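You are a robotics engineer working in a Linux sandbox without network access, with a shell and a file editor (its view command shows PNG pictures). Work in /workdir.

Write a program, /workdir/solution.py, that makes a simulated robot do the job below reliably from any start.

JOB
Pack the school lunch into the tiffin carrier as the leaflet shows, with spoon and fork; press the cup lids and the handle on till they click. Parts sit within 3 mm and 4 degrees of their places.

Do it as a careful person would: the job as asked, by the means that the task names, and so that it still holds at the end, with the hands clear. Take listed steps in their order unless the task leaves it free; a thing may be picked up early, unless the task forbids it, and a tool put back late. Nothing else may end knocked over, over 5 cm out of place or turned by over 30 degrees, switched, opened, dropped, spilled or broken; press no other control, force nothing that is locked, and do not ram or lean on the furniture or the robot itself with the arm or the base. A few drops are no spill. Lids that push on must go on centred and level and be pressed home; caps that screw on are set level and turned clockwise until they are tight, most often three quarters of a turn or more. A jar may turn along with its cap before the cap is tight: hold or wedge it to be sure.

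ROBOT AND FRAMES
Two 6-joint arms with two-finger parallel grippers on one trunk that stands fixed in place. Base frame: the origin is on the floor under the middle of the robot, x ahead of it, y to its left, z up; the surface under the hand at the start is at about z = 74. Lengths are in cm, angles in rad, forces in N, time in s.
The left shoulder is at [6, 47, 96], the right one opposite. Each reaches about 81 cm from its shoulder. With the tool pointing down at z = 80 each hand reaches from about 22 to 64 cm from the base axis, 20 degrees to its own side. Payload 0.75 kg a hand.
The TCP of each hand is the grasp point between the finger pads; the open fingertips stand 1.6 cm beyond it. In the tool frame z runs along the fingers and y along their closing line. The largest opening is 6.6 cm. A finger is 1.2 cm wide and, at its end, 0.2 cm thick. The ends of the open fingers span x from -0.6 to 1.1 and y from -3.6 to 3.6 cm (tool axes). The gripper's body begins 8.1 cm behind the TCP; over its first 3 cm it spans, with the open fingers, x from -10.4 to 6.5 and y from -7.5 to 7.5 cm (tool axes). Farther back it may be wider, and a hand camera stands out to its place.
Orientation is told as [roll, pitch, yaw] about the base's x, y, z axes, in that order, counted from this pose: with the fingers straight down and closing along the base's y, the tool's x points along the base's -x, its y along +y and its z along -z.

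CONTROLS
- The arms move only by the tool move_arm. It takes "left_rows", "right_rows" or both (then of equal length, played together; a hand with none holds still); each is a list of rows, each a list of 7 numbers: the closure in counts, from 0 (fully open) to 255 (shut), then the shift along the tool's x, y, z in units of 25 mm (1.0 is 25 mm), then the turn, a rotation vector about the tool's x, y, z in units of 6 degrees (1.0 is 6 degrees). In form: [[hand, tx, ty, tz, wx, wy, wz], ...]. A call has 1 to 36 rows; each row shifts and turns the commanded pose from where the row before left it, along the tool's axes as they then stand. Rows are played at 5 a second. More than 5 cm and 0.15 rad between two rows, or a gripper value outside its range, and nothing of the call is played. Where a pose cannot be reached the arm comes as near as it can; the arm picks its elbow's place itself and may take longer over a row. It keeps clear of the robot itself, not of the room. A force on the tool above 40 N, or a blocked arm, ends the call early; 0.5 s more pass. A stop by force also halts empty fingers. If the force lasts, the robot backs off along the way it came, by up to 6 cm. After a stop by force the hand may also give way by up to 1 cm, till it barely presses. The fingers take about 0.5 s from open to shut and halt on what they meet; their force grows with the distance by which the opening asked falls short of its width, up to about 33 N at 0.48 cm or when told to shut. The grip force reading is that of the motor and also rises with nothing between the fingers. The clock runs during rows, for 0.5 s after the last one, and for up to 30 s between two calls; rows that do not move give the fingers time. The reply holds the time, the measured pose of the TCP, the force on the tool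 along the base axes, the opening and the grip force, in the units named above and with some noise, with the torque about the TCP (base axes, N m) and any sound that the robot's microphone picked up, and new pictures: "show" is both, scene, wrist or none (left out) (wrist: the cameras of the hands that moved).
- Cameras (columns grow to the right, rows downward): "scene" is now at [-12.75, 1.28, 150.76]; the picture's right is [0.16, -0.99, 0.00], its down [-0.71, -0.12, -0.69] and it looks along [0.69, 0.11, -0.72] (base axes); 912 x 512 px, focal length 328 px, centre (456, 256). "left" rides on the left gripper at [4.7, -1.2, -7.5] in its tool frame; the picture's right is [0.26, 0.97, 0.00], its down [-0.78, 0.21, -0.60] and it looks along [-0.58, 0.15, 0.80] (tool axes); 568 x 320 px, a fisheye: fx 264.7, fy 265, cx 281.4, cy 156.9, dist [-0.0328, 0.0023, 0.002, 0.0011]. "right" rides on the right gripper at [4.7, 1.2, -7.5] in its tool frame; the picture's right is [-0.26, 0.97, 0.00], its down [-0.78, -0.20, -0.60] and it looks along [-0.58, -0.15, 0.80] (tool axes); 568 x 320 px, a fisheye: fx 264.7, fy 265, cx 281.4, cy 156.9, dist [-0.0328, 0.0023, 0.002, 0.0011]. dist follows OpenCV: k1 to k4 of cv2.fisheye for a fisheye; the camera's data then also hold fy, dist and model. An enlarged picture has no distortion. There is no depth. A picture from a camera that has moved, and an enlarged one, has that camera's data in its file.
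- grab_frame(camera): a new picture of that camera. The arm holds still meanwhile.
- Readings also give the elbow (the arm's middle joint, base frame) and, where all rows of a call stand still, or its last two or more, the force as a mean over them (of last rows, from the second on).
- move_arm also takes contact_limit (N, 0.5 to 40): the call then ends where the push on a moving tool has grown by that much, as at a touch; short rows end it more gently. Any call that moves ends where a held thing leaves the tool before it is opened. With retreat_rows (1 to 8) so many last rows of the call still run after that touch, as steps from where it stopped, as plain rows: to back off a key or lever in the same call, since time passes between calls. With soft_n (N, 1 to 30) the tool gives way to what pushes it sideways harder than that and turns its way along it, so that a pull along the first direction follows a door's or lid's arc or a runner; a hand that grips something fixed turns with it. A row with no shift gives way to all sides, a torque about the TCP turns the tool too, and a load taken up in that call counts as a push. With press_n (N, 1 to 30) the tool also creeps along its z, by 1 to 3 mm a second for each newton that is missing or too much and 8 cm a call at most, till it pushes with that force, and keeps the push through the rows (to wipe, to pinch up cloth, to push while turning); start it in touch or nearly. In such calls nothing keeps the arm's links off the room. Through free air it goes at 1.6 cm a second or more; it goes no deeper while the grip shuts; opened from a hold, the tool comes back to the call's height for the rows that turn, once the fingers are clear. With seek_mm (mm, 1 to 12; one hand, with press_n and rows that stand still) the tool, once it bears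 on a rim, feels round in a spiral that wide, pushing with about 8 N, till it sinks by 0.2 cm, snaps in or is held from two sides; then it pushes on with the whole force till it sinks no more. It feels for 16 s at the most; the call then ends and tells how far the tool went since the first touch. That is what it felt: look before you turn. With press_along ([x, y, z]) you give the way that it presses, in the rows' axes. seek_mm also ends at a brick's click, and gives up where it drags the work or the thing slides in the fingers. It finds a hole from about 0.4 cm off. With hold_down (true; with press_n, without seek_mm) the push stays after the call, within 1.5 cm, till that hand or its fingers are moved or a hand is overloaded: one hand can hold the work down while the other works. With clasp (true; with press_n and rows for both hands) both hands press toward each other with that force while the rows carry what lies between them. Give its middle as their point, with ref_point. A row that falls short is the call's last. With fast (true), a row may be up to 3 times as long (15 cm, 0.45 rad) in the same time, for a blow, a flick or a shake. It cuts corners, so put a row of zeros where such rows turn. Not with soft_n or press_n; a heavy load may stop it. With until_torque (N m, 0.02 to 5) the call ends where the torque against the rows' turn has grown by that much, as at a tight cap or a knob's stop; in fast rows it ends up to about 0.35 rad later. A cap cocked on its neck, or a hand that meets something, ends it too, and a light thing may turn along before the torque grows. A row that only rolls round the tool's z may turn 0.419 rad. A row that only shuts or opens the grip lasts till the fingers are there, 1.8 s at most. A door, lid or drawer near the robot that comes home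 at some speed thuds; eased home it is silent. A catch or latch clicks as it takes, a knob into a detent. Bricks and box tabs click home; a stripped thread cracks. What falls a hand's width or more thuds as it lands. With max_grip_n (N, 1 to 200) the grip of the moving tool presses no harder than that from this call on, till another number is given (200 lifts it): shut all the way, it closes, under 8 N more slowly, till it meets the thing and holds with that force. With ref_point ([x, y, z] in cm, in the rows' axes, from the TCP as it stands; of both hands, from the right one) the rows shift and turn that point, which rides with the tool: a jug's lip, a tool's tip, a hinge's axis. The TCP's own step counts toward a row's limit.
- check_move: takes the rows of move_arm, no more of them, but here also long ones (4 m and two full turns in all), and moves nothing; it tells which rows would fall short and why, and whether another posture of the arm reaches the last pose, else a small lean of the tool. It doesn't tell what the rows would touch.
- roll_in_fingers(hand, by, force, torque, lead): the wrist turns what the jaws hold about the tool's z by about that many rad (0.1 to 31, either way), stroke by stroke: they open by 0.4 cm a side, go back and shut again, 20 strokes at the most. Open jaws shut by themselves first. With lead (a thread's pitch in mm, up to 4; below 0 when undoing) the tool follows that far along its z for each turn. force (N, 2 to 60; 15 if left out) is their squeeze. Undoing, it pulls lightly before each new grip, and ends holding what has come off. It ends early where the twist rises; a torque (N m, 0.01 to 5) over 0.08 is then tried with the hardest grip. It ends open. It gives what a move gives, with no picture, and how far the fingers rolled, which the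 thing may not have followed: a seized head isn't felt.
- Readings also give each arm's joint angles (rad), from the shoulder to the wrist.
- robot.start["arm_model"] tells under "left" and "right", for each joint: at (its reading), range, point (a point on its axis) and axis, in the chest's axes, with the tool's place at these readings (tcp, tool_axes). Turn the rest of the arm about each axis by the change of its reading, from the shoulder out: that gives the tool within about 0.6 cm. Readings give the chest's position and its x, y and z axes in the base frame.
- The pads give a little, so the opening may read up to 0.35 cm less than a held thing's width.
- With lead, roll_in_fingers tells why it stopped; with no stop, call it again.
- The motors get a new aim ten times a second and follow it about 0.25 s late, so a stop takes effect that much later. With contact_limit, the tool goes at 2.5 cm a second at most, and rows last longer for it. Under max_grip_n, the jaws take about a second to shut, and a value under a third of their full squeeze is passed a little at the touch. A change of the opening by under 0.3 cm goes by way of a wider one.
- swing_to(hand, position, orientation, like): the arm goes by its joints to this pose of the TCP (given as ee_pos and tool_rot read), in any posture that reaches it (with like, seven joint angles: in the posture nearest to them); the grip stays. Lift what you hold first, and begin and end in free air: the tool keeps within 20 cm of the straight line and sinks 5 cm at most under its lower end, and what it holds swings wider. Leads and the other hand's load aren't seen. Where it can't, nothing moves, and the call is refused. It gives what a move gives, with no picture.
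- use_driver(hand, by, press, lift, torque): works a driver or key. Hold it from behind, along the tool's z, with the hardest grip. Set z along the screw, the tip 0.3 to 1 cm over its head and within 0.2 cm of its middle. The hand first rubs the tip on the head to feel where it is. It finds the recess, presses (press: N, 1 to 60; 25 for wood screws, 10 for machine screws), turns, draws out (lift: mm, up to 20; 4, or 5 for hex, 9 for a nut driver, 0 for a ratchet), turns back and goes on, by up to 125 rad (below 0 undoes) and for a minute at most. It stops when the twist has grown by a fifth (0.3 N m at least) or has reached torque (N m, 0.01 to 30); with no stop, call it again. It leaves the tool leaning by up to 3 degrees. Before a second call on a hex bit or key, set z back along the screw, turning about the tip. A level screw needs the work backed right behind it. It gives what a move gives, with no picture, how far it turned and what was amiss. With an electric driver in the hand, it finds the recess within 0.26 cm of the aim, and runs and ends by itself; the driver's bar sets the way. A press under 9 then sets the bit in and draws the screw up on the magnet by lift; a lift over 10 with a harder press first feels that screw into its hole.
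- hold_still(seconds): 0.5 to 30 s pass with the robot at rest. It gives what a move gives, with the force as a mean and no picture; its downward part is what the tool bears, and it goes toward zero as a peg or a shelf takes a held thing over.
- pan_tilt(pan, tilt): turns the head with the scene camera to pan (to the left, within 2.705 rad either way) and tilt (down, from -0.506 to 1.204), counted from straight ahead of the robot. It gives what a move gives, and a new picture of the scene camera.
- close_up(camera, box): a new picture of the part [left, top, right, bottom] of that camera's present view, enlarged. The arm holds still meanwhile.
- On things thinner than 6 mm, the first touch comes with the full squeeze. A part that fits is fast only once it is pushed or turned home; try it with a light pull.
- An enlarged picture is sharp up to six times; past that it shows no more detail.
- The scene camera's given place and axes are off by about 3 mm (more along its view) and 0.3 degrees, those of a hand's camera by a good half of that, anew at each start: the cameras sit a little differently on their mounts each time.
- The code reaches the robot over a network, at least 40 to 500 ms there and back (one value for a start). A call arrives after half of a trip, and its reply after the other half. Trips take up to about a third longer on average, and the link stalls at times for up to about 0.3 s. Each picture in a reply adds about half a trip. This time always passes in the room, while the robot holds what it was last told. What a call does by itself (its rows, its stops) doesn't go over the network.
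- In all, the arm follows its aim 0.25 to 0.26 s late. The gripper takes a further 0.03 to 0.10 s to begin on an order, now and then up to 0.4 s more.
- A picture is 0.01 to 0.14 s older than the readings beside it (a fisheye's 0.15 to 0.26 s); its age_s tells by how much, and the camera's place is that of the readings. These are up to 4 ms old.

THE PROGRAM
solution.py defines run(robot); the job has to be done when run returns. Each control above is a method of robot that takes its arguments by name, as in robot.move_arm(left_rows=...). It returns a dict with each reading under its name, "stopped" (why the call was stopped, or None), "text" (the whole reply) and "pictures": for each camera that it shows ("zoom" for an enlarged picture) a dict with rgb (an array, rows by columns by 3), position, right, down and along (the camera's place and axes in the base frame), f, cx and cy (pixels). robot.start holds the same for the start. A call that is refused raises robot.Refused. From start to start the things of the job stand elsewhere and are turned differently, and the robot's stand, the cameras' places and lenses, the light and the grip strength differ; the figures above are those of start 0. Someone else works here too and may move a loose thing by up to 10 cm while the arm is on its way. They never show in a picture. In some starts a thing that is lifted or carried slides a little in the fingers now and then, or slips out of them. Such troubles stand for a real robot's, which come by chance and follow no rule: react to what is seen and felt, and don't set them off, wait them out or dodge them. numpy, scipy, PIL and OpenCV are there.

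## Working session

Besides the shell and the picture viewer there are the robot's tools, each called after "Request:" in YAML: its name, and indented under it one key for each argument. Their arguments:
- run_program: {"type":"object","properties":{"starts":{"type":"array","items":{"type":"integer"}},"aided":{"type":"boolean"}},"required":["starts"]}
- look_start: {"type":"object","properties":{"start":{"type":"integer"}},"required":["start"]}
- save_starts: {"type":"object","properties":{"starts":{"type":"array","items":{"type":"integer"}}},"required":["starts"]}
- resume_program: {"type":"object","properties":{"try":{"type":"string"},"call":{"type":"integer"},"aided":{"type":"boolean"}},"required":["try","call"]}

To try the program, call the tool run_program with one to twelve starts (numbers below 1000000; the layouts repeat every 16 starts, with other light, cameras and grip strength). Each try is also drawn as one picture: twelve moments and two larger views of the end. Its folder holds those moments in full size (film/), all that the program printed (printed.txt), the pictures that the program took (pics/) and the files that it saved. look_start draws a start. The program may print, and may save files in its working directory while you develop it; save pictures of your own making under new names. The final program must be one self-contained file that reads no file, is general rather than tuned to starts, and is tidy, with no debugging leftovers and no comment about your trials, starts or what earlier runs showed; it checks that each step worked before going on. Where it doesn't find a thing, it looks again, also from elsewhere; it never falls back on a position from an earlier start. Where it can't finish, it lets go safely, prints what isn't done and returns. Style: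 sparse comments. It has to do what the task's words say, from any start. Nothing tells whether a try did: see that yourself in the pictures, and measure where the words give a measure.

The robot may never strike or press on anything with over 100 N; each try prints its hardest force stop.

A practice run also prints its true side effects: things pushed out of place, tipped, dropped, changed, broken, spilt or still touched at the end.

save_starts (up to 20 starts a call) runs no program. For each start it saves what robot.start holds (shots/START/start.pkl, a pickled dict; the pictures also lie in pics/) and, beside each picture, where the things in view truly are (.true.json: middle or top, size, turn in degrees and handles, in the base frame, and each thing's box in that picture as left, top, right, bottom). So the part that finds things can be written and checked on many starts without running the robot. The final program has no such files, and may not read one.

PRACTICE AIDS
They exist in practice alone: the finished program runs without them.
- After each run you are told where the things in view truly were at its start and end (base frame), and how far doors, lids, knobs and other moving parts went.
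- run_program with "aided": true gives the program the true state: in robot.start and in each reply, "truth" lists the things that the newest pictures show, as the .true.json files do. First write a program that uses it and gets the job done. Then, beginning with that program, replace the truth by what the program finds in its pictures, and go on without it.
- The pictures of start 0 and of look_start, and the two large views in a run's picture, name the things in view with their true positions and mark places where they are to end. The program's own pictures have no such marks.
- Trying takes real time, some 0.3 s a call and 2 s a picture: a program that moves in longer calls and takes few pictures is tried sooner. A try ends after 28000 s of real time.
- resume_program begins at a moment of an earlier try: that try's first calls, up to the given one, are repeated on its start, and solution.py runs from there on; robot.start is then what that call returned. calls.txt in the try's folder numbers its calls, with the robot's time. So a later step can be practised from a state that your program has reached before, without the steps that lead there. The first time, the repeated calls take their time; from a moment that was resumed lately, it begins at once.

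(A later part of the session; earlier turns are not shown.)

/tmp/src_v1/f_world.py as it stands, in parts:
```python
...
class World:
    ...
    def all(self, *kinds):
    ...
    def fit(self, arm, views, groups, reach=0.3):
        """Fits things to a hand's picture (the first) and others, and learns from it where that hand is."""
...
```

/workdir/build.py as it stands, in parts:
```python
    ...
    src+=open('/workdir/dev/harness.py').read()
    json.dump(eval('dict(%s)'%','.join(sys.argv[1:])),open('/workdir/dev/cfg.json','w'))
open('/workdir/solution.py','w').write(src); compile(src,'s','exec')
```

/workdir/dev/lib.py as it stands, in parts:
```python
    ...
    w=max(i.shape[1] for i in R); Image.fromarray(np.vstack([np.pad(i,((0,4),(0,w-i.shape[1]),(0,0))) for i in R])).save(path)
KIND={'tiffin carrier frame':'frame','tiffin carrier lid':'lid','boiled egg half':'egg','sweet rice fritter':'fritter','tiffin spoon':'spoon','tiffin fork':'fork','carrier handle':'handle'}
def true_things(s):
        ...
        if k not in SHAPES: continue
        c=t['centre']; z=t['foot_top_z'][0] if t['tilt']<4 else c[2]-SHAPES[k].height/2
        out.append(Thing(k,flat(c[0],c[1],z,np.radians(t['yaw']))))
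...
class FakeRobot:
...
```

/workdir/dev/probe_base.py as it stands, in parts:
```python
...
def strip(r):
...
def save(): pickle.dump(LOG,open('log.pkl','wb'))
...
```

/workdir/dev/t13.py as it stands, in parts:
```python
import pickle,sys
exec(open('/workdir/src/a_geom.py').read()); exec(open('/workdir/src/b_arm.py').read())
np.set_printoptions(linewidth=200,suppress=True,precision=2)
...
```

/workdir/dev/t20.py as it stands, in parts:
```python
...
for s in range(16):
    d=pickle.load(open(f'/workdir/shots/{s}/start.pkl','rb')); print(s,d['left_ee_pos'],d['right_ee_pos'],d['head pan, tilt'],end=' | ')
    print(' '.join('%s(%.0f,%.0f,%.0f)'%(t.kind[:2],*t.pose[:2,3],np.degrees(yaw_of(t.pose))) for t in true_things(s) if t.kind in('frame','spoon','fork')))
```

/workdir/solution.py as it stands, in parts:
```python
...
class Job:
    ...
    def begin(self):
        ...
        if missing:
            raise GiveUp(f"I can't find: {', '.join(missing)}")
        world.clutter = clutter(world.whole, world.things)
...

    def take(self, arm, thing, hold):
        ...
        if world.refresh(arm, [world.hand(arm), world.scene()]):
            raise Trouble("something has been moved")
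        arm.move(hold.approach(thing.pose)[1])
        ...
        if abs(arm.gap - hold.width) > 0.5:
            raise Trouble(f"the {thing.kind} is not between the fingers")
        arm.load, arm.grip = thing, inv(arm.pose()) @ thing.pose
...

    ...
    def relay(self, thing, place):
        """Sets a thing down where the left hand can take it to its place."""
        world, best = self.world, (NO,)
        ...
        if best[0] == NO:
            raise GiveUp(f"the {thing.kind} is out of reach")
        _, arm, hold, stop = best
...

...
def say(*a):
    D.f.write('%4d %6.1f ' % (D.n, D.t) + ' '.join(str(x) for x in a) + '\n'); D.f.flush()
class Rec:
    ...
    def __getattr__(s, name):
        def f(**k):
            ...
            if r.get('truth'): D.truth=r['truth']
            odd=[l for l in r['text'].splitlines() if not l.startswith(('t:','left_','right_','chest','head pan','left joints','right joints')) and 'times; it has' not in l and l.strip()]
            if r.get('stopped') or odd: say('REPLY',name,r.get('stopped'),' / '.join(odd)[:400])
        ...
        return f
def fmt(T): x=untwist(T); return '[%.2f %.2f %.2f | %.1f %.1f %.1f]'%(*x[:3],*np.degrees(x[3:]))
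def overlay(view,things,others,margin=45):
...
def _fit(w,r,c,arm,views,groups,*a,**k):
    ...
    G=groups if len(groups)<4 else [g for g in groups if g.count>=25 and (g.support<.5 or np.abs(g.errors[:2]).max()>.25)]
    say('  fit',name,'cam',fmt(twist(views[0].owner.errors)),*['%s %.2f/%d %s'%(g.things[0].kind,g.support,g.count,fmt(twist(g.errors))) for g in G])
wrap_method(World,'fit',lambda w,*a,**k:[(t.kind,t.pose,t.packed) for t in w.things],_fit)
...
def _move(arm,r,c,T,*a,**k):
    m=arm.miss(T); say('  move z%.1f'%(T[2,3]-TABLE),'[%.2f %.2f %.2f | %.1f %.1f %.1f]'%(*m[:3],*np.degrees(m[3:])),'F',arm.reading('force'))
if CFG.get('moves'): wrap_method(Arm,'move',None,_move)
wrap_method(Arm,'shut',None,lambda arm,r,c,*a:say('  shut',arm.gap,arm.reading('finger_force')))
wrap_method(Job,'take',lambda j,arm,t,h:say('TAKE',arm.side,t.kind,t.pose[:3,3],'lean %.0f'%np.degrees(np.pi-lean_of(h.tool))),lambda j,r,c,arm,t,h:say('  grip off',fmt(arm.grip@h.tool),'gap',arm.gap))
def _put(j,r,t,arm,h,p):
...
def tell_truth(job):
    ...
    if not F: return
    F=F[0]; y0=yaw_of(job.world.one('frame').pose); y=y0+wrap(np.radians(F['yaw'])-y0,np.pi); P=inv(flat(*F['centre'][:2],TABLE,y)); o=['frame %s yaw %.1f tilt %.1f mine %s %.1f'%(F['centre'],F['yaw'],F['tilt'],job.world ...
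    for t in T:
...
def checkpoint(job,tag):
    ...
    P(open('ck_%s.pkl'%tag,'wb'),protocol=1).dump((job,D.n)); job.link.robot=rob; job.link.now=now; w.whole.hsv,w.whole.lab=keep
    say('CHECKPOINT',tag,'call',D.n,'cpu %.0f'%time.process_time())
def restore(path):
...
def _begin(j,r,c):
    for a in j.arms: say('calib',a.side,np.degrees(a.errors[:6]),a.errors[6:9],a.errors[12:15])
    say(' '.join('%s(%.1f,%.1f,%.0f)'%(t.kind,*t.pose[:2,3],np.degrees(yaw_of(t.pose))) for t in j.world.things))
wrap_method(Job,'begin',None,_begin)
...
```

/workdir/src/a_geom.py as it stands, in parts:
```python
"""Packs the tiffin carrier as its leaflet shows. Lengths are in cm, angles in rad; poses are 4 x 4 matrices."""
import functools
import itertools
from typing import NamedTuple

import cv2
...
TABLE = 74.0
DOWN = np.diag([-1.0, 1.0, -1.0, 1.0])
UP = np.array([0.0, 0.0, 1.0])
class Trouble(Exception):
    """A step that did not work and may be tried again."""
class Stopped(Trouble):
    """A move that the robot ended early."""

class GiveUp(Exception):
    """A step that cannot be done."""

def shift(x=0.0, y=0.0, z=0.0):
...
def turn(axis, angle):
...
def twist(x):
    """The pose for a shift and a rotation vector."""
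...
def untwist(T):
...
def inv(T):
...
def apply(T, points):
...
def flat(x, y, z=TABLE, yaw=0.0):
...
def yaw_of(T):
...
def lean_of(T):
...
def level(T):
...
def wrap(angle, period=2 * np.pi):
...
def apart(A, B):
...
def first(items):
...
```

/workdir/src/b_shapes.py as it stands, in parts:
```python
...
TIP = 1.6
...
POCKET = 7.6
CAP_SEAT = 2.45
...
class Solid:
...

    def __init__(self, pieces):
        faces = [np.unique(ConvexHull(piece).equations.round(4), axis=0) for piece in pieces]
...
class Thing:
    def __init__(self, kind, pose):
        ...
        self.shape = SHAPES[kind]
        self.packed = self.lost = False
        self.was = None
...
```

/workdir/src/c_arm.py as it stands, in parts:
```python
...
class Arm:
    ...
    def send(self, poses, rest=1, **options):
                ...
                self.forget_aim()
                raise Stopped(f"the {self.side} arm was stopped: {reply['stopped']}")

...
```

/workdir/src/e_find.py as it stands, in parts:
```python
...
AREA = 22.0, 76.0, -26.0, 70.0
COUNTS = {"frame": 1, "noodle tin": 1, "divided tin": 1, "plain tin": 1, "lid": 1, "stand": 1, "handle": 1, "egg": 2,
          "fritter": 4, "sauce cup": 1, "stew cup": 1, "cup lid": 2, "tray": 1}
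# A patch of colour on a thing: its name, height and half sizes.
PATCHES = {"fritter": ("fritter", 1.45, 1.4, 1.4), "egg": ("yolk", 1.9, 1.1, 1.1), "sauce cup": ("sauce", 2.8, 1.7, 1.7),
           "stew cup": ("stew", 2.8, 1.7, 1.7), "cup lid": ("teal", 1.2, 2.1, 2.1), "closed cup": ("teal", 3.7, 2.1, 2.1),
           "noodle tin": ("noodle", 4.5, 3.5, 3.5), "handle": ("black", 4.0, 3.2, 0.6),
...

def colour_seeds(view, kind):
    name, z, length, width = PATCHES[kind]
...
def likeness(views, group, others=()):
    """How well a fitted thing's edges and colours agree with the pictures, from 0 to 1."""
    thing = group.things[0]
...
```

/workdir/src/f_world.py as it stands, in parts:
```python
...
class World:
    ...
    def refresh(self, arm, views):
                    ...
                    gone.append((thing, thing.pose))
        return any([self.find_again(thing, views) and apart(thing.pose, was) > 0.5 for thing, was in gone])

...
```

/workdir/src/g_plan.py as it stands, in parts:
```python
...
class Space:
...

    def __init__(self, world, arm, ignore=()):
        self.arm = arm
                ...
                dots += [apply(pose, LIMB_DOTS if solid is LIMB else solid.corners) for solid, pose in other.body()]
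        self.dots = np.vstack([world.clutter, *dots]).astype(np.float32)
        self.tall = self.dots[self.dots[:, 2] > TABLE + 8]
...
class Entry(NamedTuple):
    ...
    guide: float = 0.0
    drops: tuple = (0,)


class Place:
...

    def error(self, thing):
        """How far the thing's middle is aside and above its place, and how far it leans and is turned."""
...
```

```bash
cd /workdir; python3 - <<'E'
p='src/g_plan.py'; s=open(p).read()
s=s.replace('''    def error(self, thing):''','''    def content(self):
        return self.thing or self

    def error(self, thing):''')
open(p,'w').write(s)
E
cat > src/h_job.py <<'E'


# ---------------------------------------------------------------- handling

PARKED = {"left": (25, 58, 112), "right": (30, -35, 105)}
# Poses from which a hand's camera sees the table: place, yaw, and lean about the base's y and x.
LOOKOUTS = {"left": [(27, 45, 100, -0.5, -0.6, -0.1), (54, 32, 99, 1.8, 0.6, -0.4), (54, 29, 102, 1.7, -0.6, -0.3),
                     (47, 19, 100, 1.2, 0.6, 0.3), (44, 26, 99, -1.6, -0.4, -0.4), (45, 43, 100, -2.0, 0.6, -0.5),
                     (44, 15, 100, -2.0, 0.5, 0.4), (27, 9, 100, -0.3, -0.5, 0.4)],
            "right": [(32, -9, 99, 0.1, -0.5, 0.2), (48, -14, 103, -0.3, 0.6, 0.5), (36, -14, 100, 1.4, 0.0, 0.5),
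                      (30, 2, 102, 2.3, -0.6, 0.1), (31, -13, 100, 1.8, 0.6, -0.4), (28, -20, 100, 2.5, -0.4, -0.3)]}
# Offsets at which a part that lands on a rim feels for its opening.
FEELERS = (0, 0), (0, 0), (0.15, 0), (-0.15, 0), (0, 0.18), (0, -0.18), (0.17, 0.17), (-0.17, -0.17), (0.17, -0.17), (-0.17, 0.17)
PUSHES = 8, 14, 20, 26, 32


class Hands:
    """Taking things and putting them down."""

    def __init__(self, robot):
        self.link = Link(robot)
        self.arms = self.left, self.right = Arm(self.link, "left"), Arm(self.link, "right")
        self.world = World(self.link, self.arms)

    def travel(self, arm, T):
        goal, space = arm.joints(T), Space(self.world, arm)
        routes = (space.route(goal, arm.gap, margin) for margin in (1.4, 0.6, 0.2) if goal is not None)
        route = next(filter(None, routes), None)
        if not route:
            raise Trouble(f"there is no free way for the {arm.side} arm")
        arm.way_out = []
        arm.follow(route[0], np.clip(1.5 * route[1], 0.8, 4.0))
        arm.nudge = np.eye(4)

    def park(self, arm):
        T = flat(*PARKED[arm.side]) @ DOWN
        if np.linalg.norm(arm.pose()[:3, 3] - T[:3, 3]) > 6:
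            self.travel(arm, T)

    def lookouts(self, arm):
        """Takes the hand to each of its lookouts that is free."""
        for x, y, z, yaw, pitch, roll in LOOKOUTS[arm.side]:
            T = flat(x, y, z, yaw) @ turn(1, pitch) @ turn(0, roll) @ DOWN
            if arm.joints(T) is not None and Space(self.world, arm).room(arm.joints(T), arm.gap) > 2:
                self.travel(arm, T)
                yield

    def take(self, arm, thing, hold, lift=CRUISE):
        world = self.world
        self.travel(arm, hold.approach(thing.pose)[0])
        arm.open(hold.wide)
        if world.refresh(arm, [world.hand(arm), world.scene()]) or thing.lost:
            raise Trouble("something has been moved")
        aloft, near, _ = hold.approach(thing.pose)
        arm.way_out, arm.hold = [aloft], hold
        if np.linalg.norm(untwist(inv(arm.pose()) @ near)[:3]) > 0.5:
            arm.move(near)
        views, group = world.close_views(arm, thing), world.standing(thing)
        world.fit(arm, views, [group], 0.2)
        if group.count >= SEEN and likeness(views, group, world.things) < 0.33:
            group.undo()
            thing.lost = True
            raise Trouble(f"the {thing.kind} is not where it was")
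        _, near, on = hold.approach(thing.pose)
        arm.way_out.append(near)
        arm.settle(near, close=0.15, height=0.4, lean=0.03, yaw=0.03)
        arm.move(on, 1.0, False)
        if arm.miss(on)[2] < -0.6:
            raise Trouble(f"the fingers met something at the {thing.kind}")
        arm.settle(on, close=0.12, height=0.12, lean=0.025, yaw=0.025, tries=3)
        arm.shut(hold.grip.force)
        if abs(arm.gap - hold.width) > 0.55:
            raise Trouble(f"the {thing.kind} is not between the fingers")
        arm.load, arm.grip, thing.packed = thing, inv(arm.pose()) @ thing.pose, False
        arm.grip[1, 3] = inv(hold.tool)[1, 3]
        arm.way_out = [shift(z=lift) @ on]
        arm.move(arm.way_out[0])
        self.sight(arm)

    def sight(self, arm, about=(), reach=0.6):
        """Measures how the load sits in the fingers, and where the things about it are."""
        world, load = self.world, arm.load
        world.loads()
        views = world.close_views(arm, load)
        for reach in (reach, 1.3):
            held = Loose([load], np.array([0.6, 0.3, 0.6, 0.05, 0.15, 0.05]) * reach, arm.pose())
            groups = [world.standing(thing, reach / 2) for thing in about]
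            world.fit(arm, views, [held, *groups], reach)
            if all(group.support > 0.4 or group.count < SEEN for group in (held, *groups)):
                return
        for group in groups:
            if group.support <= 0.4 and group.count >= SEEN:
                group.undo()
                group.things[0].lost = True
                raise Trouble(f"the {group.things[0].kind} is not where it was")
        if held.support < 0.25:
            raise Slipped(f"the {load.kind} is not in the fingers")

    def bring(self, arm, pose, point=(0, 0, 0), **limits):
        """Takes the load straight to a pose, with care for where its `point` is."""
        T = pose @ inv(arm.grip)
        if np.abs(arm.miss(T)[:3]).max() > 0.3:
            arm.move(T, 1.0)
        arm.settle(T, apply(arm.grip, point), **limits)

    def way_in(self, arm, place):
        hold, space = copy.copy(arm.hold), Space(self.world, arm)
        change = untwist(arm.grip @ hold.tool)
        if np.linalg.norm(change[:3]) > 0.25 or np.linalg.norm(change[3:]) > 0.07:
            hold.tool = inv(arm.grip)
        return place.best(space, hold)[1]

    def put(self, arm, place, way):
        world, thing, entry = self.world, arm.load, place.entry
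        about = list(dict.fromkeys([world.frame(), place.anchor()])) if place.anchor else []
        if place.error(thing)[0] > 1:
            self.travel(arm, place.way(*way)[0] @ inv(arm.grip))
            if not about and world.refresh(arm, [world.hand(arm), world.scene()]):
                raise Trouble("something has been moved")
            self.sight(arm, about)
            for pose in place.way(*way)[:-1]:
                self.bring(arm, pose, close=0.12, height=0.25)
        arm.way_out = [place.way(*way)[-2] @ inv(arm.grip)]
        for aside in FEELERS:
            if self.lower(arm, place, way, about, aside):
                break
        else:
            raise Trouble(f"the {thing.kind} does not go into its place")
        if entry.clicks:
            arm.shut(200)
            self.push(arm, thing, arm.grip[:3, 3])
        world.loads()
        place.thing, thing.packed, arm.load = thing, bool(about), None
        thing.pose = level(place.way(*way)[-1]) @ shift(z=-way[2])
        arm.way_out = [arm.pose(arm.goal) @ shift(z=-arm.hold.back)]
        arm.open(arm.gap + arm.hold.grip.loose + 0.2)
        arm.move(arm.way_out.pop(), 1.0)

    def lower(self, arm, place, way, about, aside):
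        """Lowers the load into its place; lifts it again and tells so if it lands on a rim."""
        entry = place.entry

        def pose(z):
            return shift(*place.pose[:3, :3] @ (*aside, z)) @ place.way(*way[:2], 0)[-1]

        def descend(z, speed):
            arm.move(pose(z) @ inv(arm.grip), speed, False)
            return z - arm.miss(pose(z) @ inv(arm.grip), arm.grip[:3, 3])[2]

        hover = max(entry.guide + 0.35, way[2] + 0.6)
        if about:
            self.bring(arm, pose(hover), close=0.15, height=0.25)
            self.sight(arm, about, 0.25)
            self.bring(arm, pose(hover), close=0.07 if entry.guide else 0.1, yaw=0.012 if entry.guide > 1 else 0.025)
        if entry.guide > 1:
            reached = descend(entry.guide - 0.9, 0.4)
            self.sight(arm, about, 0.4)
            _, height, lean, _ = place.error(arm.load)
            if max(reached, height) > entry.guide - 0.45 or lean > 0.06:
                arm.move(shift(z=1.4) @ arm.pose(arm.goal))
                return False
        if descend(way[2] - 0.25 * (not way[2]), 0.5) > 0.35 and entry.side:
            arm.move(pose(hover) @ inv(arm.grip))
            return False
        return True

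    def push(self, arm, thing, point):
        """Pushes down, harder and harder, till the thing clicks home."""
        for arm.push, arm.push_point in itertools.product(PUSHES, [point]):
            if "click" in self.link.heard:
                break
            arm.send([arm.command(arm.goal)])
        arm.push = 0
        arm.send([arm.command(arm.goal)])
        thing.clicked = "click" in self.link.heard

    def press(self, arm, thing):
        """Presses a thing home with the fingertips."""
        space, top = Space(self.world, arm, [thing]), level(thing.pose) @ shift(z=thing.shape.height)
        tools = [top @ turn(2, np.radians(yaw)) @ turn(1, lean) @ DOWN @ shift(-0.27, 0, -TIP) for yaw in AROUND for lean in (0, -0.2, 0.2)]
        mark, T = max(((space.ease([(T, 0), (shift(z=3) @ T, 0)]) + T[2, 2] * -10, T) for T in tools), key=first)
        if mark == NO:
            raise Trouble(f"the {thing.kind} can't be reached to press it")
        arm.shut(200)
        self.travel(arm, shift(z=3) @ T)
        arm.way_out = [shift(z=3) @ T]
        arm.move(shift(z=0.5) @ T)
        arm.settle(shift(z=0.5) @ T, (0.27, 0, TIP))
        self.link.heard = ""
        arm.move(shift(z=-0.3) @ T, 0.4, False)
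        self.push(arm, thing, (0.27, 0, TIP))
        arm.move(arm.way_out.pop())

    def free_spots(self, thing):
        """Free spots on the table, the handiest first."""
        others = [other for other in self.world.things if other is not thing]
        dots = np.vstack([self.world.clutter] + [other.dots() for other in others])
        spots = np.stack(np.meshgrid(np.arange(30, 62.0), np.arange(-8, 58.0)), -1).reshape(-1, 2)
        room = np.minimum(cKDTree(dots[:, :2]).query(spots)[0], spots[:, 0] - 26) - thing.shape.radius
        for tray in self.world.all("tray"):
            room[tray.shape.hull.distance(apply(inv(tray.pose), np.c_[spots, np.full(len(spots), TABLE + 0.4)])) < 0] = 0
        reach = np.linalg.norm(spots - self.left.shoulder[:2], axis=1)
        marks = np.minimum(room, 4) - 0.25 * np.maximum(reach - 48, 0) - 0.05 * np.linalg.norm(spots - thing.pose[:2, 3], axis=1)
        chosen = []
        for i in np.argsort(-marks):
            if room[i] > 1 and all(np.linalg.norm(spots[i] - spot) > 4 for spot in chosen):
                chosen.append(spots[i])
        return chosen[:14]

    def set_down(self, arm):
        for spot in self.free_spots(arm.load):
            for yaw in np.arange(0, np.pi, np.pi / 4):
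                place = Place(arm.load.kind, flat(*spot, yaw=yaw))
                way = self.way_in(arm, place)
                if way:
                    return self.put(arm, place, way)
        raise GiveUp(f"there is no room to set the {arm.load.kind} down")

    def relay(self, thing, place):
        """Sets a thing down where the left hand can take it to its place."""
        best, marks = (NO,), {}
        spaces = {arm: Space(self.world, arm, [thing]) for arm in self.arms}
        takers = [arm for arm in self.arms if choose_hold(spaces[arm], thing)[1]]
        yaws = np.arange(0, 2 * np.pi / thing.shape.turns, np.pi / 4) if thing.shape.turns else [0]
        for tried, spot in enumerate(self.free_spots(thing) if takers else []):
            for yaw in yaws:
                stop = Place(thing.kind, flat(*spot, yaw=yaw))
                onward = choose_hold(spaces[self.left], thing, place, stop.pose, marks=marks)[0]
                for arm in takers if onward > best[0] else []:
                    mark, hold = choose_hold(spaces[arm], thing, stop)
                    best = max(best, (mark + onward, arm, hold, stop), key=first)
            if tried >= 2 and best[0] > NO:
                break
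        if best[0] == NO:
            raise GiveUp(f"the {thing.kind} is out of reach")
        _, arm, hold, stop = best
        if arm is self.right:
            self.park(self.left)
        self.take(arm, thing, hold)
        way = self.way_in(arm, stop)
        if not way:
            raise Trouble(f"the {thing.kind} sits badly in the fingers")
        self.put(arm, stop, way)
        self.park(self.right)

    def back_off(self, arm, slipped):
        """Gets the hand out of a tight spot, and gives up a load that is gone."""
        arm.push = 0
        if arm.load and (slipped or arm.gap < arm.hold.width - 0.7):
            self.world.loads()
            arm.load.lost, arm.load = True, None
        if arm.way_out and not arm.load and arm.hold:
            arm.open(max(arm.gap, arm.hold.width + arm.hold.grip.loose))
        while arm.way_out:
            arm.move(arm.way_out.pop(), 1.0, False)
        arm.anchor()


# ---------------------------------------------------------------- the job

STACKED, CAPPED = Entry(1.2, 5.0, 0.6), Entry(3.0, 0, 0.6, clicks=True)
DROPPED, SLOTTED = Entry(5.5, drops=(0, 0.3, 0.6, 1.0, 1.4, 1.8)), Entry(5.8, 0, 5.0, (0, 0.6, 1.2, 2.0))
# What goes where in the frame, in the leaflet's order; the frame's x runs through its posts.
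LEAFLET = [("noodle tin", (0, 0, 0.4), STACKED),
           *(("egg", (0, y, 3.2), Entry(3.3, drops=(0, 0.3))) for y in (2.5, -2.5)),
           ("plain tin", (0, 0, 5.4), STACKED),
           ("sauce cup", (2.73, 0, 6.2), Entry(5.5)), ("stew cup", (-2.73, 0, 6.2), Entry(5.5)),
           *[("cup lid", (0, 0, CAP_SEAT), CAPPED)] * 2,
           ("divided tin", (0, 0, 10.4), STACKED),
           *(("fritter", (x, y, 11.2), DROPPED) for y in (2.18, -2.18) for x in (2.18, -2.18)),
           ("lid", (0, 0, 15.4), STACKED),
           ("handle", (0, 0, 18.2), Entry(2.3, 0, 1.5, clicks=True)),
           ("spoon", (-POCKET, 0, 8.5), SLOTTED), ("fork", (POCKET, 0, 8.5), SLOTTED)]
TRIES = 8


class Job(Hands):
    def __init__(self, robot):
        super().__init__(robot)
        self.places = [Place(kind, shift(*offset), self.world.frame, entry) for kind, offset, entry in LEAFLET]
        cups, caps = ([place for place in self.places if place.kind.endswith(end)] for end in ("cup", "cup lid"))
        for cup, cap in zip(cups, caps):
            cap.anchor = cup.content

    def begin(self):
        """Finds the things, and measures the errors of the arms and cameras on them."""
        world = self.world
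        for arm in self.arms[::-1]:
            arm.swing(arm.joints(flat(*PARKED[arm.side]) @ DOWN))
        world.turn_head()
        views = [world.scene()]
        world.survey(views)
        for focus in itertools.product((36, 58), (-5, 22, 48), [TABLE]):
            if any(map(world.lacking, COUNTS)):
                world.survey([world.scene(np.array(focus), 4)])
        world.clutter = clutter(world.whole, world.things)
        for arm in self.arms[::-1]:
            own = [world.hand(arm, calibrated=False) for _ in self.lookouts(arm)]
            calibrate_roughly(arm, own, world.things)
            views += own
            self.park(self.right)
        adjust(views, [world.standing(thing, 1.0) for thing in world.things], cameras=[world.head, *self.arms], reach=0.8)
        for view in views[1:]:
            world.survey([view])
        missing = [kind for kind in COUNTS if world.lacking(kind) and kind != "tray"]
        if missing:
            raise GiveUp(f"I can't find: {', '.join(missing)}")
        world.sort_cutlery(views)
        frame = world.frame()
        frame.pose = flat(*frame.pose[:3, 3], wrap(yaw_of(frame.pose) + np.pi / 4, np.pi) - np.pi / 4)

    def search(self):
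        """Looks for the lost things: from the head, then from the hands."""
        world = self.world

        def look(views):
            return all([world.find_again(thing, views) for thing in world.things if thing.lost])
        if not any(thing.lost for thing in world.things) or look([world.scene()]):
            return
        for arm in self.arms:
            self.park(arm)
        if look([world.scene()]) or look([world.scene(apply(world.frame().pose, UP * 8), 4)]):
            return
        for arm in self.arms:
            if any(look([world.hand(arm)]) for _ in self.lookouts(arm)):
                return self.park(self.right)
            self.park(arm)
        needed = [thing.kind for thing in world.things if thing.lost and thing.kind != "tray"]
        if needed:
            raise GiveUp(f"I can't find: {', '.join(needed)}")
        world.things = [thing for thing in world.things if not thing.lost]

    def shut_in(self):
        """A thing beside the frame that the growing stack would put out of reach, and its place."""
        world = self.world
        for i, place in enumerate(self.places):
            stack = [Thing(lower.kind, lower.pose).dots() for lower in self.places[:i] if lower.entry.side]
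            for thing in world.all(place.kind):
                if stack and apart(thing.pose, world.frame().pose) < 20:
                    spaces = [Space(world, arm, [thing], stack) for arm in self.arms]
                    if not any(choose_hold(space, thing)[1] for space in spaces):
                        return thing, place

    def fill(self, place):
        world, arm = self.world, self.left
        if arm.load and arm.load is not place.thing:
            self.set_down(arm)
        if not arm.load:
            used = [other.thing for other in self.places if other is not place]
            things = [place.thing] if place.thing else [thing for thing in world.all(place.kind) if thing not in used]
            inside = bool(place.thing) and place.error(place.thing)[0] < 1
            lift = place.entry.rise if inside and place.entry.guide else CRUISE
            choices = [(*choose_hold(Space(world, arm, [thing]), thing, place, lift=lift), thing) for thing in things]
            _, hold, thing = max(choices, key=first)
            if not hold:
                return self.relay(thing, place)
            self.take(arm, thing, hold, lift)
            place.thing = thing
        way = self.way_in(arm, place)
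        if not way:
            return self.set_down(arm)
        self.link.heard = ""
        self.put(arm, place, way)
        place.filled = True
        self.inspect(arm, place)

    def inspect(self, arm, place):
        """Measures the part just placed and its neighbours in the open tin; what is off is to be placed again."""
        world, thing = self.world, place.thing
        tin = world.open_tin()
        checked = [other for other in self.places if other is place or tin and other.filled and other.thing in world.things
                   and 0 < other.pose[2, 3] - tin.pose[2, 3] < 3]
        thing.packed = False
        groups = [world.standing(world.frame(), 0.1)] + [seated(other.thing, other.entry) for other in checked]
        views = world.close_views(arm, thing)
        world.fit(arm, views, groups, 0.5)
        thing.packed = True
        for other, group in zip(checked, groups[1:]):
            aside, height, lean, yaw = other.error(other.thing)
            if group.count >= SEEN and group.support < 0.4:
                group.undo()
                other.filled, other.thing.lost = False, True
            elif other.entry.guide:
                other.filled = other.entry.clicks or height < 0.25 and lean < 0.04
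            elif group.count >= SEEN and other.tries < TRIES - 2:
                other.filled = aside < 0.25 and max(lean, yaw) < 0.06
        if place.filled and place.entry.clicks:
            if not thing.clicked:
                self.press(arm, thing)
            place.filled = thing.clicked
        if place.filled and place.entry.guide:
            thing.pose = place.pose @ turn(2, yaw_of(inv(place.pose) @ thing.pose))
        if place.filled and place.kind == "cup lid":
            cup = place.anchor()
            cup.was, cup.kind, cup.shape = cup.kind, "closed cup", SHAPES["closed cup"]
            world.things.remove(thing)

    def attempt(self, step, *arguments):
        try:
            self.search()
            step(*arguments)
        except Trouble as trouble:
            print(f"Trying again: {trouble}.")
            self.recover(trouble)

    def recover(self, trouble):
        for _ in range(3):
            try:
                for arm in self.arms:
                    self.back_off(arm, isinstance(trouble, Slipped))
                if self.right.load:
                    self.set_down(self.right)
                return self.park(self.right)
            except Trouble as more:
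                trouble = more

    def prepare(self):
        for _ in range(3):
            shut_in = self.shut_in()
            if not shut_in:
                break
            self.attempt(self.relay, *shut_in)

    def next_place(self):
        return next((place for place in self.places if not place.filled), None)

    def pack(self, place):
        place.tries += 1
        if place.tries > TRIES:
            raise GiveUp(f"the {place.kind} does not get to its place")
        self.attempt(self.fill, place)

    def finish(self):
        for arm in self.arms:
            try:
                if arm.load:
                    self.set_down(arm)
                self.park(arm)
            except (Trouble, GiveUp) as why:
                print(f"The {arm.side} hand is not clear: {why}.")


def run(robot):
    job = Job(robot)
    try:
        job.begin()
        job.prepare()
        while job.next_place():
            job.pack(job.next_place())
    except (Trouble, GiveUp) as why:
        print(f"Stopping: {why}.")
    job.finish()
    left = [place.kind for place in job.places if not place.filled]
    print(f"Not packed: {', '.join(left)}." if left else "The lunch is packed.")
E
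python3 - <<'E'
import re
def sub(p,a,b):
    s=open(p).read(); assert a in s,(p,a); open(p,'w').write(s.replace(a,b))
sub('src/a_geom.py','import functools','import copy\nimport functools')
sub('src/a_geom.py','class GiveUp(','class Slipped(Trouble):\n    """A load that has left the fingers."""\n\n\nclass GiveUp(')
sub('src/b_shapes.py','self.packed = self.lost = False','self.packed = self.lost = self.clicked = False')
sub('src/g_plan.py','    drops: tuple = (0,)\n','    drops: tuple = (0,)\n    clicks: bool = False\n')
sub('src/g_plan.py','def __init__(self, world, arm, ignore=()):','def __init__(self, world, arm, ignore=(), more=()):')
sub('src/g_plan.py','np.vstack([world.clutter, *dots])','np.vstack([world.clutter, *dots, *more])')
sub('src/e_find.py','def colour_seeds(','''def seated(thing, entry):
    """A part that has been let go in its place."""
    rise, lean = (0.25, 0.04) if entry.guide else (0.04, 0.03 * (thing.kind == "egg"))
    return Loose([thing], [0.3, 0.3, rise, lean, lean, 0.1 * bool(thing.shape.turns)])


def colour_seeds(''')
sub('src/c_arm.py','''                raise Stopped(f"the {self.side} arm was stopped: {reply['stopped']}")''','''                slipped = re.search("slip|left the|leaves", reply["stopped"])
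                raise (Slipped if slipped else Stopped)(f"the {self.side} arm was stopped: {reply['stopped']}")''')
sub('src/a_geom.py','import itertools\n','import itertools\nimport re\n')
E
cat > dev/harness.py <<'E'


# ================================================================ development harness
import json, os, pickle, time, traceback, sys, builtins
from PIL import Image
np.set_printoptions(linewidth=200, suppress=True, precision=2)
CFG = json.load(open('/workdir/dev/cfg.json'))
class D: n=0; t=0; pic=0; job=None; log=[]; truth={}; f=None; base=0; ck=0
def say(*a):
    D.f.write('%4d %6.1f ' % (D.n, D.t) + ' '.join(str(x) for x in a) + '\n'); D.f.flush()
def print(*a): say('PRINT',*a); builtins.print(*a)
class Rec:
    def __init__(s, robot): s.r=robot; s.start=robot.start; s.Refused=robot.Refused
    def __getattr__(s, name):
        def f(**k):
            r=getattr(s.r,name)(**k); D.n+=1; D.t=r.get('t',D.t)
            D.log.append((D.n,name,k,{a:b for a,b in r.items() if a not in('pictures','truth')}))
            if r.get('truth'): D.truth=r['truth']
            odd=[l for l in r['text'].splitlines() if not l.startswith(('t:','left_','right_','chest','head pan','left joints','right joints')) and 'times; it has' not in l and l.strip()]
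            if r.get('stopped') or odd: say('REPLY',name,r.get('stopped'),' / '.join(odd)[:400])
            return r
        return f
def fmt(T): x=untwist(T); return '[%.2f %.2f %.2f | %.1f %.1f %.1f]'%(*x[:3],*np.degrees(x[3:]))
def overlay(view,things,others,margin=45):
    im=np.clip(cv2.cvtColor(view.hsv,cv2.COLOR_HSV2RGB)*255,0,255).astype(np.uint8); allp=[]
    for t in things:
        m=view.outline(t,others)
        if len(m)==0: continue
        P,u,n=view.normals(t.pose,m); o,s=view.peaks(u,n,m[:,9:],3); ok=((s>.2)&(abs(o)<np.maximum(1.1,.06*view.f/view.depth(P))[:,None])).any(1); allp.append(u)
        for p,g in zip(u,ok): im[int(p[1]+.5),int(p[0]+.5):int(p[0]+.5)+2]=(0,255,0) if g else (255,0,255)
    if allp and view.size[0]>900:
        u=np.vstack(allp); a=max(int(u[:,0].min())-margin,0); im=im[:,a:int(u[:,0].max())+margin]
    return np.pad(im,((0,max(0,512-im.shape[0])),(0,0),(0,0)))[:512]
def wrap_method(cls,name,before=None,after=None):
    old=getattr(cls,name)
    def new(self,*a,**k):
        c=before(self,*a,**k) if before else None
        r=old(self,*a,**k)
        if after: after(self,r,c,*a,**k)
        return r
    setattr(cls,name,new)
class P(pickle.Pickler):
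    def persistent_id(s,o):
        if isinstance(o,Shape): return ('shape',[k for k,v in SHAPES.items() if v is o][0])
        if isinstance(o,Solid): return ('solid',o.planes,o.corners)
        if isinstance(o,(Grip,Entry)): return ('tuple',type(o).__name__,tuple(o))
        if isinstance(o,type) and o.__name__ in globals() and globals()[o.__name__] is o and o.__module__==Job.__module__: return ('cls',o.__name__)
def _prefit(w,arm,views,groups,*a,**k):
    if CFG.get('dump',1):
        P(open('f%04d.pkl'%D.n,'wb'),protocol=1).dump(dict(side=arm.side,views=[dict(call=v.call,state=v.state,blockers=v.blockers,owner=v.owner) for v in views],groups=groups,things=w.things,a=a,truth=D.truth,tool=arm.pose()))
def _fit(w,r,c,arm,views,groups,*a,**k):
    D.pic+=1; name='f%04d'%D.n
    Image.fromarray(np.hstack([overlay(v,[t for g in groups for t in g.things],w.things) for v in views])).save(name+'.jpg',quality=88)
    G=groups if len(groups)<7 else [g for g in groups if g.count>=25 and (g.support<.45 or np.abs(g.errors[:2]).max()>.25)]
    say('  fit',name,'cam',fmt(twist(views[0].owner.errors)),*['%s %.2f/%d %s'%(g.things[0].kind,g.support,g.count,fmt(twist(g.errors))) for g in G])
wrap_method(World,'fit',_prefit,_fit)
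wrap_method(View,'__init__',lambda v,*a,**k:setattr(v,'call',D.n))
def _settle(arm,r,n0,T,point=(0,0,0),**k):
    m=arm.miss(T,point); say('  settle',r,D.n-n0,'[%.2f %.2f %.2f | %.1f %.1f %.1f]'%(*m[:3],*np.degrees(m[3:])))
wrap_method(Arm,'settle',lambda *a,**k:D.n,_settle)
def _move(arm,r,c,T,*a,**k):
    m=arm.miss(T); say('  move z%.1f'%(T[2,3]-TABLE),'[%.2f %.2f %.2f | %.1f %.1f %.1f]'%(*m[:3],*np.degrees(m[3:])),'F',arm.reading('force'))
wrap_method(Arm,'move',None,_move)
wrap_method(Arm,'send',None,lambda arm,r,c,*a,**k:arm.push and say('  push',arm.push,arm.pose()[:3,3],'F',arm.reading('force'),'gap',arm.gap))
wrap_method(Arm,'shut',None,lambda arm,r,c,*a:say('  shut',arm.gap,arm.reading('finger_force')))
wrap_method(Hands,'take',lambda j,arm,t,h,*a:say('TAKE',arm.side,t.kind,t.pose[:3,3],'lean %.0f w %.1f/%.1f'%(np.degrees(np.pi-lean_of(h.tool)),h.width,h.wide)),lambda j,r,c,arm,t,h,*a:say('  grip off',fmt(arm.grip@h.tool),'gap',arm.gap))
wrap_method(Hands,'put',lambda j,arm,p,w:say('PUT',arm.load.kind,p.pose[:3,3],'way',np.array(w)))
wrap_method(Hands,'lower',None,lambda j,r,c,arm,p,w,ab,aside:say('  lower',r,aside))
def _inspect(j,r,c,arm,p):
    say('PLACED',p.kind,p.filled,'try',p.tries)
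def _err(pl,r,c,t):
    if sys._getframe(2).f_code.co_name in('inspect','lower'): say('  error',t.kind,(inv(pl.pose)@t.pose)[:3,3],'aside %.2f h %.2f lean %.1f yaw %.1f'%(*r[:2],*np.degrees(r[2:])))
wrap_method(Place,'error',None,_err)
wrap_method(Job,'inspect',None,_inspect)
wrap_method(World,'find_again',lambda w,t,v:t.pose,lambda w,r,c,t,v:say('FIND',t.kind,r,c[:3,3],'->',t.pose[:3,3]))
TN={'tiffin carrier frame':'frame','tiffin carrier lid':'lid','boiled egg half':'egg','sweet rice fritter':'fritter','tiffin spoon':'spoon','tiffin fork':'fork','carrier handle':'handle'}
def tell_truth(job):
    if not D.truth: return
    T=D.truth; F=[t for t in T if 'frame' in t['name']]
    if not F: return
    f=job.world.frame(); F=F[0]; y0=yaw_of(f.pose); y=y0+wrap(np.radians(F['yaw'])-y0,np.pi); Q=inv(flat(*F['centre'][:2],TABLE,y)); o=['frame %s yaw %.1f tilt %.1f mine %s %.1f'%(F['centre'],F['yaw'],F['tilt'],f.pose[:2,3],np.degrees(y0))]
    T=sorted([t for t in T if t is not F and np.hypot(*apply(Q,t['centre'])[:2])<9],key=lambda t:-t['centre'][2])
    for t in T[:5]:
        o.append('%s %s z%s yaw %.0f tilt %.0f'%(TN.get(t['name'],t['name']),apply(Q,t['centre'])[:2],np.array(t['foot_top_z'])-TABLE,np.degrees(wrap(np.radians(t['yaw'])-y)),t['tilt']))
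    say('TRUTH',' | '.join(o))
def checkpoint(job):
    tell_truth(job)
    rob,w=job.link.robot,job.world; job.link.robot=None; now=job.link.now; job.link.now={k:v for k,v in now.items() if k!='pictures'}
    keep=w.whole.hsv,w.whole.lab,w.whole.filled; w.whole.hsv=w.whole.lab=w.whole.filled=None; w.whole.maps={}
    P(open('ck_%d.pkl'%D.n,'wb'),protocol=1).dump((job,D.n)); job.link.robot=rob; job.link.now=now; w.whole.hsv,w.whole.lab,w.whole.filled=keep
    pickle.dump(D.log,open('log.pkl','wb'))
    say('CHECKPOINT',D.n,'done',sum(p.filled for p in job.places),'cpu %.0f'%time.process_time(),time.strftime('%H:%M'))
def restore(path):
    class U(pickle.Unpickler):
        def persistent_load(s,p):
            if p[0]=='solid': o=Solid.__new__(Solid); o.planes,o.corners=p[1:]; return o
            return SHAPES[p[1]] if p[0]=='shape' else globals()[p[1]](*p[2]) if p[0]=='tuple' else globals()[p[1]]
    return U(open(path,'rb')).load()
def _begin(j,r,c):
    for a in j.arms: say('calib',a.side,np.degrees(a.errors[:6]),a.errors[6:9],a.errors[12:15])
    say(' '.join('%s(%.1f,%.1f,%.0f)'%(t.kind,*t.pose[:2,3],np.degrees(yaw_of(t.pose))) for t in j.world.things))
wrap_method(Job,'begin',None,_begin)
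def run(robot):
    D.f=open('log.txt','w'); rec=Rec(robot); job=None
    try:
        try:
            if CFG.get('resume'):
                job,D.n=restore(CFG['resume']); job.link.robot=rec; job.link.now=robot.start
                if CFG.get('script'): exec(open(CFG['script']).read(),{**globals(),'job':job})
            else:
                job=Job(rec); job.begin(); checkpoint(job); job.prepare()
            while job.next_place() and job.places.index(job.next_place())<CFG.get('stop',99) and time.process_time()<CFG.get('cpu',1500):
                job.pack(job.next_place()); checkpoint(job)
        except (Trouble,GiveUp) as why: print('Stopping:',why)
        if CFG.get('stop',99)>90: job.finish()
        print('left:',[p.kind for p in job.places if not p.filled])
        if D.truth: job.world.scene(apply(job.world.frame().pose,UP*10),3); tell_truth(job)
    except BaseException:
        say(traceback.format_exc()[-1500:]); builtins.print(traceback.format_exc()[-300:])
    pickle.dump(D.log,open('log.pkl','wb'))
E
cat > dev/t21.py <<'E'
# planner dry run on true layouts
from lib import *
def job_for(s):
    J=Job(FakeRobot(pickle.load(open(f'/workdir/shots/{s}/start.pkl','rb')))); W=J.world
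    for a in J.arms:
        q=a.joints(flat(*PARKED[a.side])@DOWN); a.goal=q; a.read_joints=(lambda q=q:q)
    W.things=true_things(s); f=W.frame(); y=wrap(yaw_of(f.pose)+np.pi/4,np.pi)-np.pi/4; f.pose=flat(*f.pose[:3,3],y)
    yy,zz=np.meshgrid(np.arange(0,46,1.5),np.arange(0,28,1.5)); D=np.c_[73.4-yy.ravel()*.14+zz.ravel()*.5,yy.ravel(),74+zz.ravel()]
    xx,zz=np.meshgrid(np.arange(26,80,1.5),np.arange(0,33,1.5)); W.clutter=np.vstack([D,np.c_[xx.ravel(),xx.ravel()*0+66,74+zz.ravel()]])
    return J
if __name__=='__main__':
  for s in map(int,sys.argv[1:]):
    J=job_for(s); W=J.world; L=J.left; o=[]; t0=time.time()
    si=J.shut_in(); o.append('shut:%s'%(si and si[0].kind))
    for P in J.places:
        k=P.kind; c=[t for t in W.all(k) if not t.packed]
        if not c: c=[Thing(k,flat(*J.free_spots(Thing(k,flat(36,12)))[0]))]; W.things+=c
        t=c[0]; S=Space(W,L,[t]); m,h=choose_hold(S,t,P); tag=''
        if h is None:
            tag='R'+('l' if choose_hold(S,t)[1] else 'r' if choose_hold(Space(W,J.right,[t]),t)[1] else '!!!')
            m,h=max((choose_hold(S,t,P,flat(*J.free_spots(t)[0],t.pose[2,3],y)) for y in (0,1.57)),key=first)
        if h is None: o.append(k[:3]+' NONE')
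        else:
            b=P.best(S,h); o.append('%s%s %.1f l%.0f'%(k[:3],tag,m,np.degrees(np.pi-lean_of(h.tool)))+(' d%.1f'%b[1][2] if b[1][2] else '')+(' w%.1f'%h.width if k in('egg','spoon','fork','fritter') else ''))
        t.pose=P.pose; t.packed=True; P.thing=t
    print(s,'%.0fs'%(time.time()-t0),' | '.join(o),flush=True)
E
export OMP_NUM_THREADS=1 OPENBLAS_NUM_THREADS=1; cd dev; (timeout 560 python3 t21.py 0 1 2 3 4 5 6 7 > /tmp/a.txt 2>&1 & timeout 560 python3 t21.py 8 9 10 11 12 13 14 15 > /tmp/b.txt 2>&1; wait); cat /tmp/a.txt /tmp/b.txt
```

```text
0 47s shut:None | noo -0.0 l0 | egg -0.6 l6 w5.1 | egg -0.6 l14 d0.3 w5.1 | pla -0.0 l0 | sau -0.4 l21 | ste -0.4 l8 | cup -0.4 l8 | cup -0.4 l8 | div -0.3 l30 | fri -1.1 l22 d1.0 w3.5 | fri -1.0 l22 d1.0 w3.5 | fri -1.0 l15 d1.0 w3.5 | fri -1.0 l15 d1.0 w3.5 | lidRr -0.0 l0 | han -0.1 l0 | spo -0.4 l30 w2.8 | for -0.9 l45 w0.2
1 56s shut:handle | noo -0.0 l0 | egg -0.6 l6 w5.1 | egg -0.5 l10 w5.1 | pla -0.0 l0 | sau -0.5 l21 | ste -0.4 l8 | cup -0.4 l8 | cup -0.4 l8 | div -0.3 l30 | fri -1.1 l22 d1.0 w3.5 | fri -1.0 l22 d1.0 w3.5 | fri -1.0 l15 d1.0 w3.5 | fri -1.0 l15 d1.0 w3.5 | lidRr -0.0 l0 | hanR!!! -0.1 l0 | spo -0.3 l15 w2.8 | for -0.6 l30 w2.2
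2 74s shut:fritter | noo -0.2 l0 | egg -0.5 l6 w5.1 | egg -0.5 l10 w5.1 | pla -0.0 l0 | sau -0.4 l21 | ste -0.4 l8 | cup -0.4 l8 | cup -0.4 l8 | div -0.2 l15 | fri -1.0 l22 d1.0 w3.5 | fri -1.0 l22 d1.0 w3.5 | fri -1.0 l22 d1.0 w3.5 | friR!!! -1.0 l15 d1.0 w3.5 | lidRr -0.0 l0 | han -0.4 l40 | spo -0.4 l30 w2.8 | forRl -0.5 l15 w2.2
3 58s shut:None | noo -0.1 l0 | egg -0.5 l6 w5.1 | egg -0.6 l10 w5.1 | pla -0.0 l0 | sau -0.4 l21 | ste -0.4 l8 | cup -0.4 l8 | cup -0.4 l8 | div -0.3 l30 | fri -1.0 l22 d1.0 w3.5 | fri -1.0 l22 d1.0 w3.5 | fri -1.0 l22 d1.0 w3.5 | fri -1.0 l15 d1.0 w3.5 | lidRr -0.0 l0 | han -0.5 l40 | spo -0.4 l15 w2.8 | for -0.6 l30 w2.2
4 67s shut:None | noo -0.0 l0 | egg -0.6 l6 w5.1 | egg -0.5 l10 w5.1 | pla -0.0 l0 | sau -0.4 l17 | ste -0.4 l8 | cup -0.4 l8 | cup -0.4 l8 | div -0.3 l30 | fri -1.0 l22 d1.0 w3.5 | fri -1.1 l15 d1.0 w3.5 | fri -1.0 l22 d1.0 w3.5 | fri -1.0 l15 d1.0 w3.5 | lidRr -0.0 l0 | han -0.1 l0 | spo -0.3 l15 w2.8 | for -0.6 l30 w2.2
5 50s shut:None | noo -0.0 l0 | egg -0.6 l10 w5.1 | egg -0.5 l10 w5.1 | pla -0.0 l0 | sau -0.4 l21 | ste -0.4 l8 | cup -0.4 l8 | cup -0.4 l8 | div -0.0 l0 | fri -1.0 l22 d1.0 w3.5 | fri -1.2 l8 d1.0 w3.5 | fri -1.0 l22 d1.0 w3.5 | fri -1.1 l15 d1.0 w3.5 | lid -0.4 l40 | han -0.2 l15 | spo -0.3 l15 w2.8 | for -0.6 l30 w2.2
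6 57s shut:None | noo -0.0 l0 | egg -0.6 l6 w5.1 | egg -0.5 l10 w5.1 | pla -0.0 l0 | sauRr -0.4 l21 | ste -0.4 l8 | cup -0.4 l8 | cup -0.4 l8 | div -0.3 l30 | fri -1.0 l22 d1.0 w3.5 | fri -1.0 l22 d1.0 w3.5 | fri -1.0 l22 d1.0 w3.5 | fri -1.0 l15 d1.0 w3.5 | lidRr -0.0 l0 | han -0.3 l15 | spo -0.4 l15 w2.8 | for -0.6 l30 w2.2
7 65s shut:handle | noo -0.2 l0 | egg -0.6 l6 w5.1 | egg -0.6 l10 w5.1 | pla -0.0 l0 | sauRr -0.4 l21 | ste -0.4 l8 | cup -0.4 l8 | cup -0.4 l8 | div -0.3 l30 | fri -1.0 l22 d1.0 w3.5 | fri -1.0 l22 d1.0 w3.5 | fri -1.0 l22 d1.0 w3.5 | fri -1.1 l15 d1.0 w3.5 | lidRr -0.0 l0 | hanR!!! -0.1 l0 | spo -0.4 l15 w2.8 | for -0.6 l30 w2.2
8 63s shut:None | noo -0.0 l0 | egg -0.6 l10 w5.1 | egg -0.5 l10 w5.1 | pla -0.0 l0 | sauRr -0.4 l17 | ste -0.4 l8 | cup -0.4 l8 | cup -0.4 l8 | div -0.3 l30 | fri -1.0 l15 d1.0 w3.5 | fri -1.0 l15 d1.0 w3.5 | fri -1.0 l22 d1.0 w3.5 | fri -1.0 l22 d1.0 w3.5 | lidRr -0.0 l0 | han -0.1 l0 | spo -0.4 l30 w2.8 | for -0.7 l30 w2.2
9 68s shut:None | noo -0.0 l0 | eggRl -0.9 l45 w5.1 | egg -0.5 l10 w5.1 | pla -0.0 l0 | sauRr -0.5 l21 | ste -0.4 l8 | cup -0.4 l8 | cup -0.4 l8 | div -0.3 l30 | fri -1.0 l22 d1.0 w3.5 | fri -1.0 l22 d1.0 w3.5 | fri -1.0 l15 d1.0 w3.5 | fri -1.2 l15 d1.0 w3.5 | lidRr -0.1 l0 | han -0.2 l15 | spo -0.4 l15 w2.8 | for -0.7 l30 w2.2
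10 70s shut:None | noo -0.0 l0 | eggRl -0.6 l6 w5.1 | egg -0.6 l10 w5.1 | pla -0.0 l0 | sauRr -0.4 l21 | ste -0.5 l8 | cup -0.4 l8 | cup -0.4 l8 | div -0.2 l15 | fri -1.0 l22 d1.0 w3.5 | fri -1.0 l22 d1.0 w3.5 | fri -1.1 l15 d1.0 w3.5 | fri -1.0 l15 d1.0 w3.5 | lidRr -0.0 l0 | han -0.1 l0 | spo -0.3 l15 w2.8 | for -0.6 l30 w2.2
11 67s shut:egg | noo -0.0 l0 | eggRl -0.9 l45 w5.1 | eggR!!! -0.5 l14 d0.3 w5.1 | pla -0.0 l0 | sauRr -0.4 l17 | ste -0.5 l8 | cup -0.4 l8 | cup -0.4 l8 | div -0.4 l30 | fri -1.0 l22 d1.0 w3.5 | fri -1.0 l22 d1.0 w3.5 | fri -1.1 l22 d1.0 w3.5 | fri -1.3 l8 d1.0 w3.5 | lidRr -0.1 l15 | han -0.3 l30 | spo -0.4 l30 w2.8 | for -1.0 l45 w0.2
12 61s shut:None | noo -0.0 l0 | egg -0.5 l6 w5.1 | egg -0.5 l10 w5.1 | pla -0.0 l0 | sau -0.4 l21 | ste -0.4 l8 | cup -0.4 l8 | cup -0.4 l8 | div -0.3 l30 | fri -1.0 l22 d1.0 w3.5 | fri -1.0 l22 d1.0 w3.5 | fri -1.0 l22 d1.0 w3.5 | fri -1.0 l15 d1.0 w3.5 | lidRr -0.0 l0 | han -0.5 l40 | spo -0.4 l30 w2.8 | for -0.5 l30 w2.2
13 51s shut:None | noo -0.0 l0 | egg -0.9 l14 d0.3 w5.1 | egg -0.5 l10 w5.1 | pla -0.0 l0 | sau -0.5 l21 | ste -0.5 l8 | cup -0.4 l8 | cup -0.4 l8 | div -0.3 l30 | fri -1.0 l15 d1.0 w3.5 | fri -1.0 l15 d1.0 w3.5 | fri -1.0 l22 d1.0 w3.5 | fri -1.0 l22 d1.0 w3.5 | lidRr -0.0 l0 | han -0.2 l15 | spo -0.3 l15 w2.8 | for -0.9 l45 w0.2
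14 50s shut:None | noo -0.0 l0 | egg -0.7 l6 w5.1 | egg -0.5 l10 w5.1 | pla -0.0 l0 | sau -0.5 l17 | ste -0.4 l8 | cup -0.4 l8 | cup -0.4 l8 | div -0.0 l0 | fri -1.0 l22 d1.0 w3.5 | fri -1.0 l22 d1.0 w3.5 | fri -1.0 l15 d1.0 w3.5 | fri -1.0 l15 d1.0 w3.5 | lid -0.8 l50 | han -0.1 l0 | spo -0.3 l15 w2.8 | for -0.6 l30 w2.2
15 68s shut:None | noo -0.0 l0 | egg -0.6 l6 w5.1 | egg -0.5 l10 w5.1 | pla -0.0 l0 | sauRr -0.4 l21 | ste -0.4 l8 | cup -0.4 l8 | cup -0.4 l8 | div -0.3 l30 | fri -1.0 l22 d1.0 w3.5 | fri -1.0 l22 d1.0 w3.5 | fri -1.0 l22 d1.0 w3.5 | fri -1.0 l15 d1.0 w3.5 | lidRr -0.0 l0 | han -0.2 l15 | spo -0.3 l15 w2.8 | for -0.5 l30 w2.2
```

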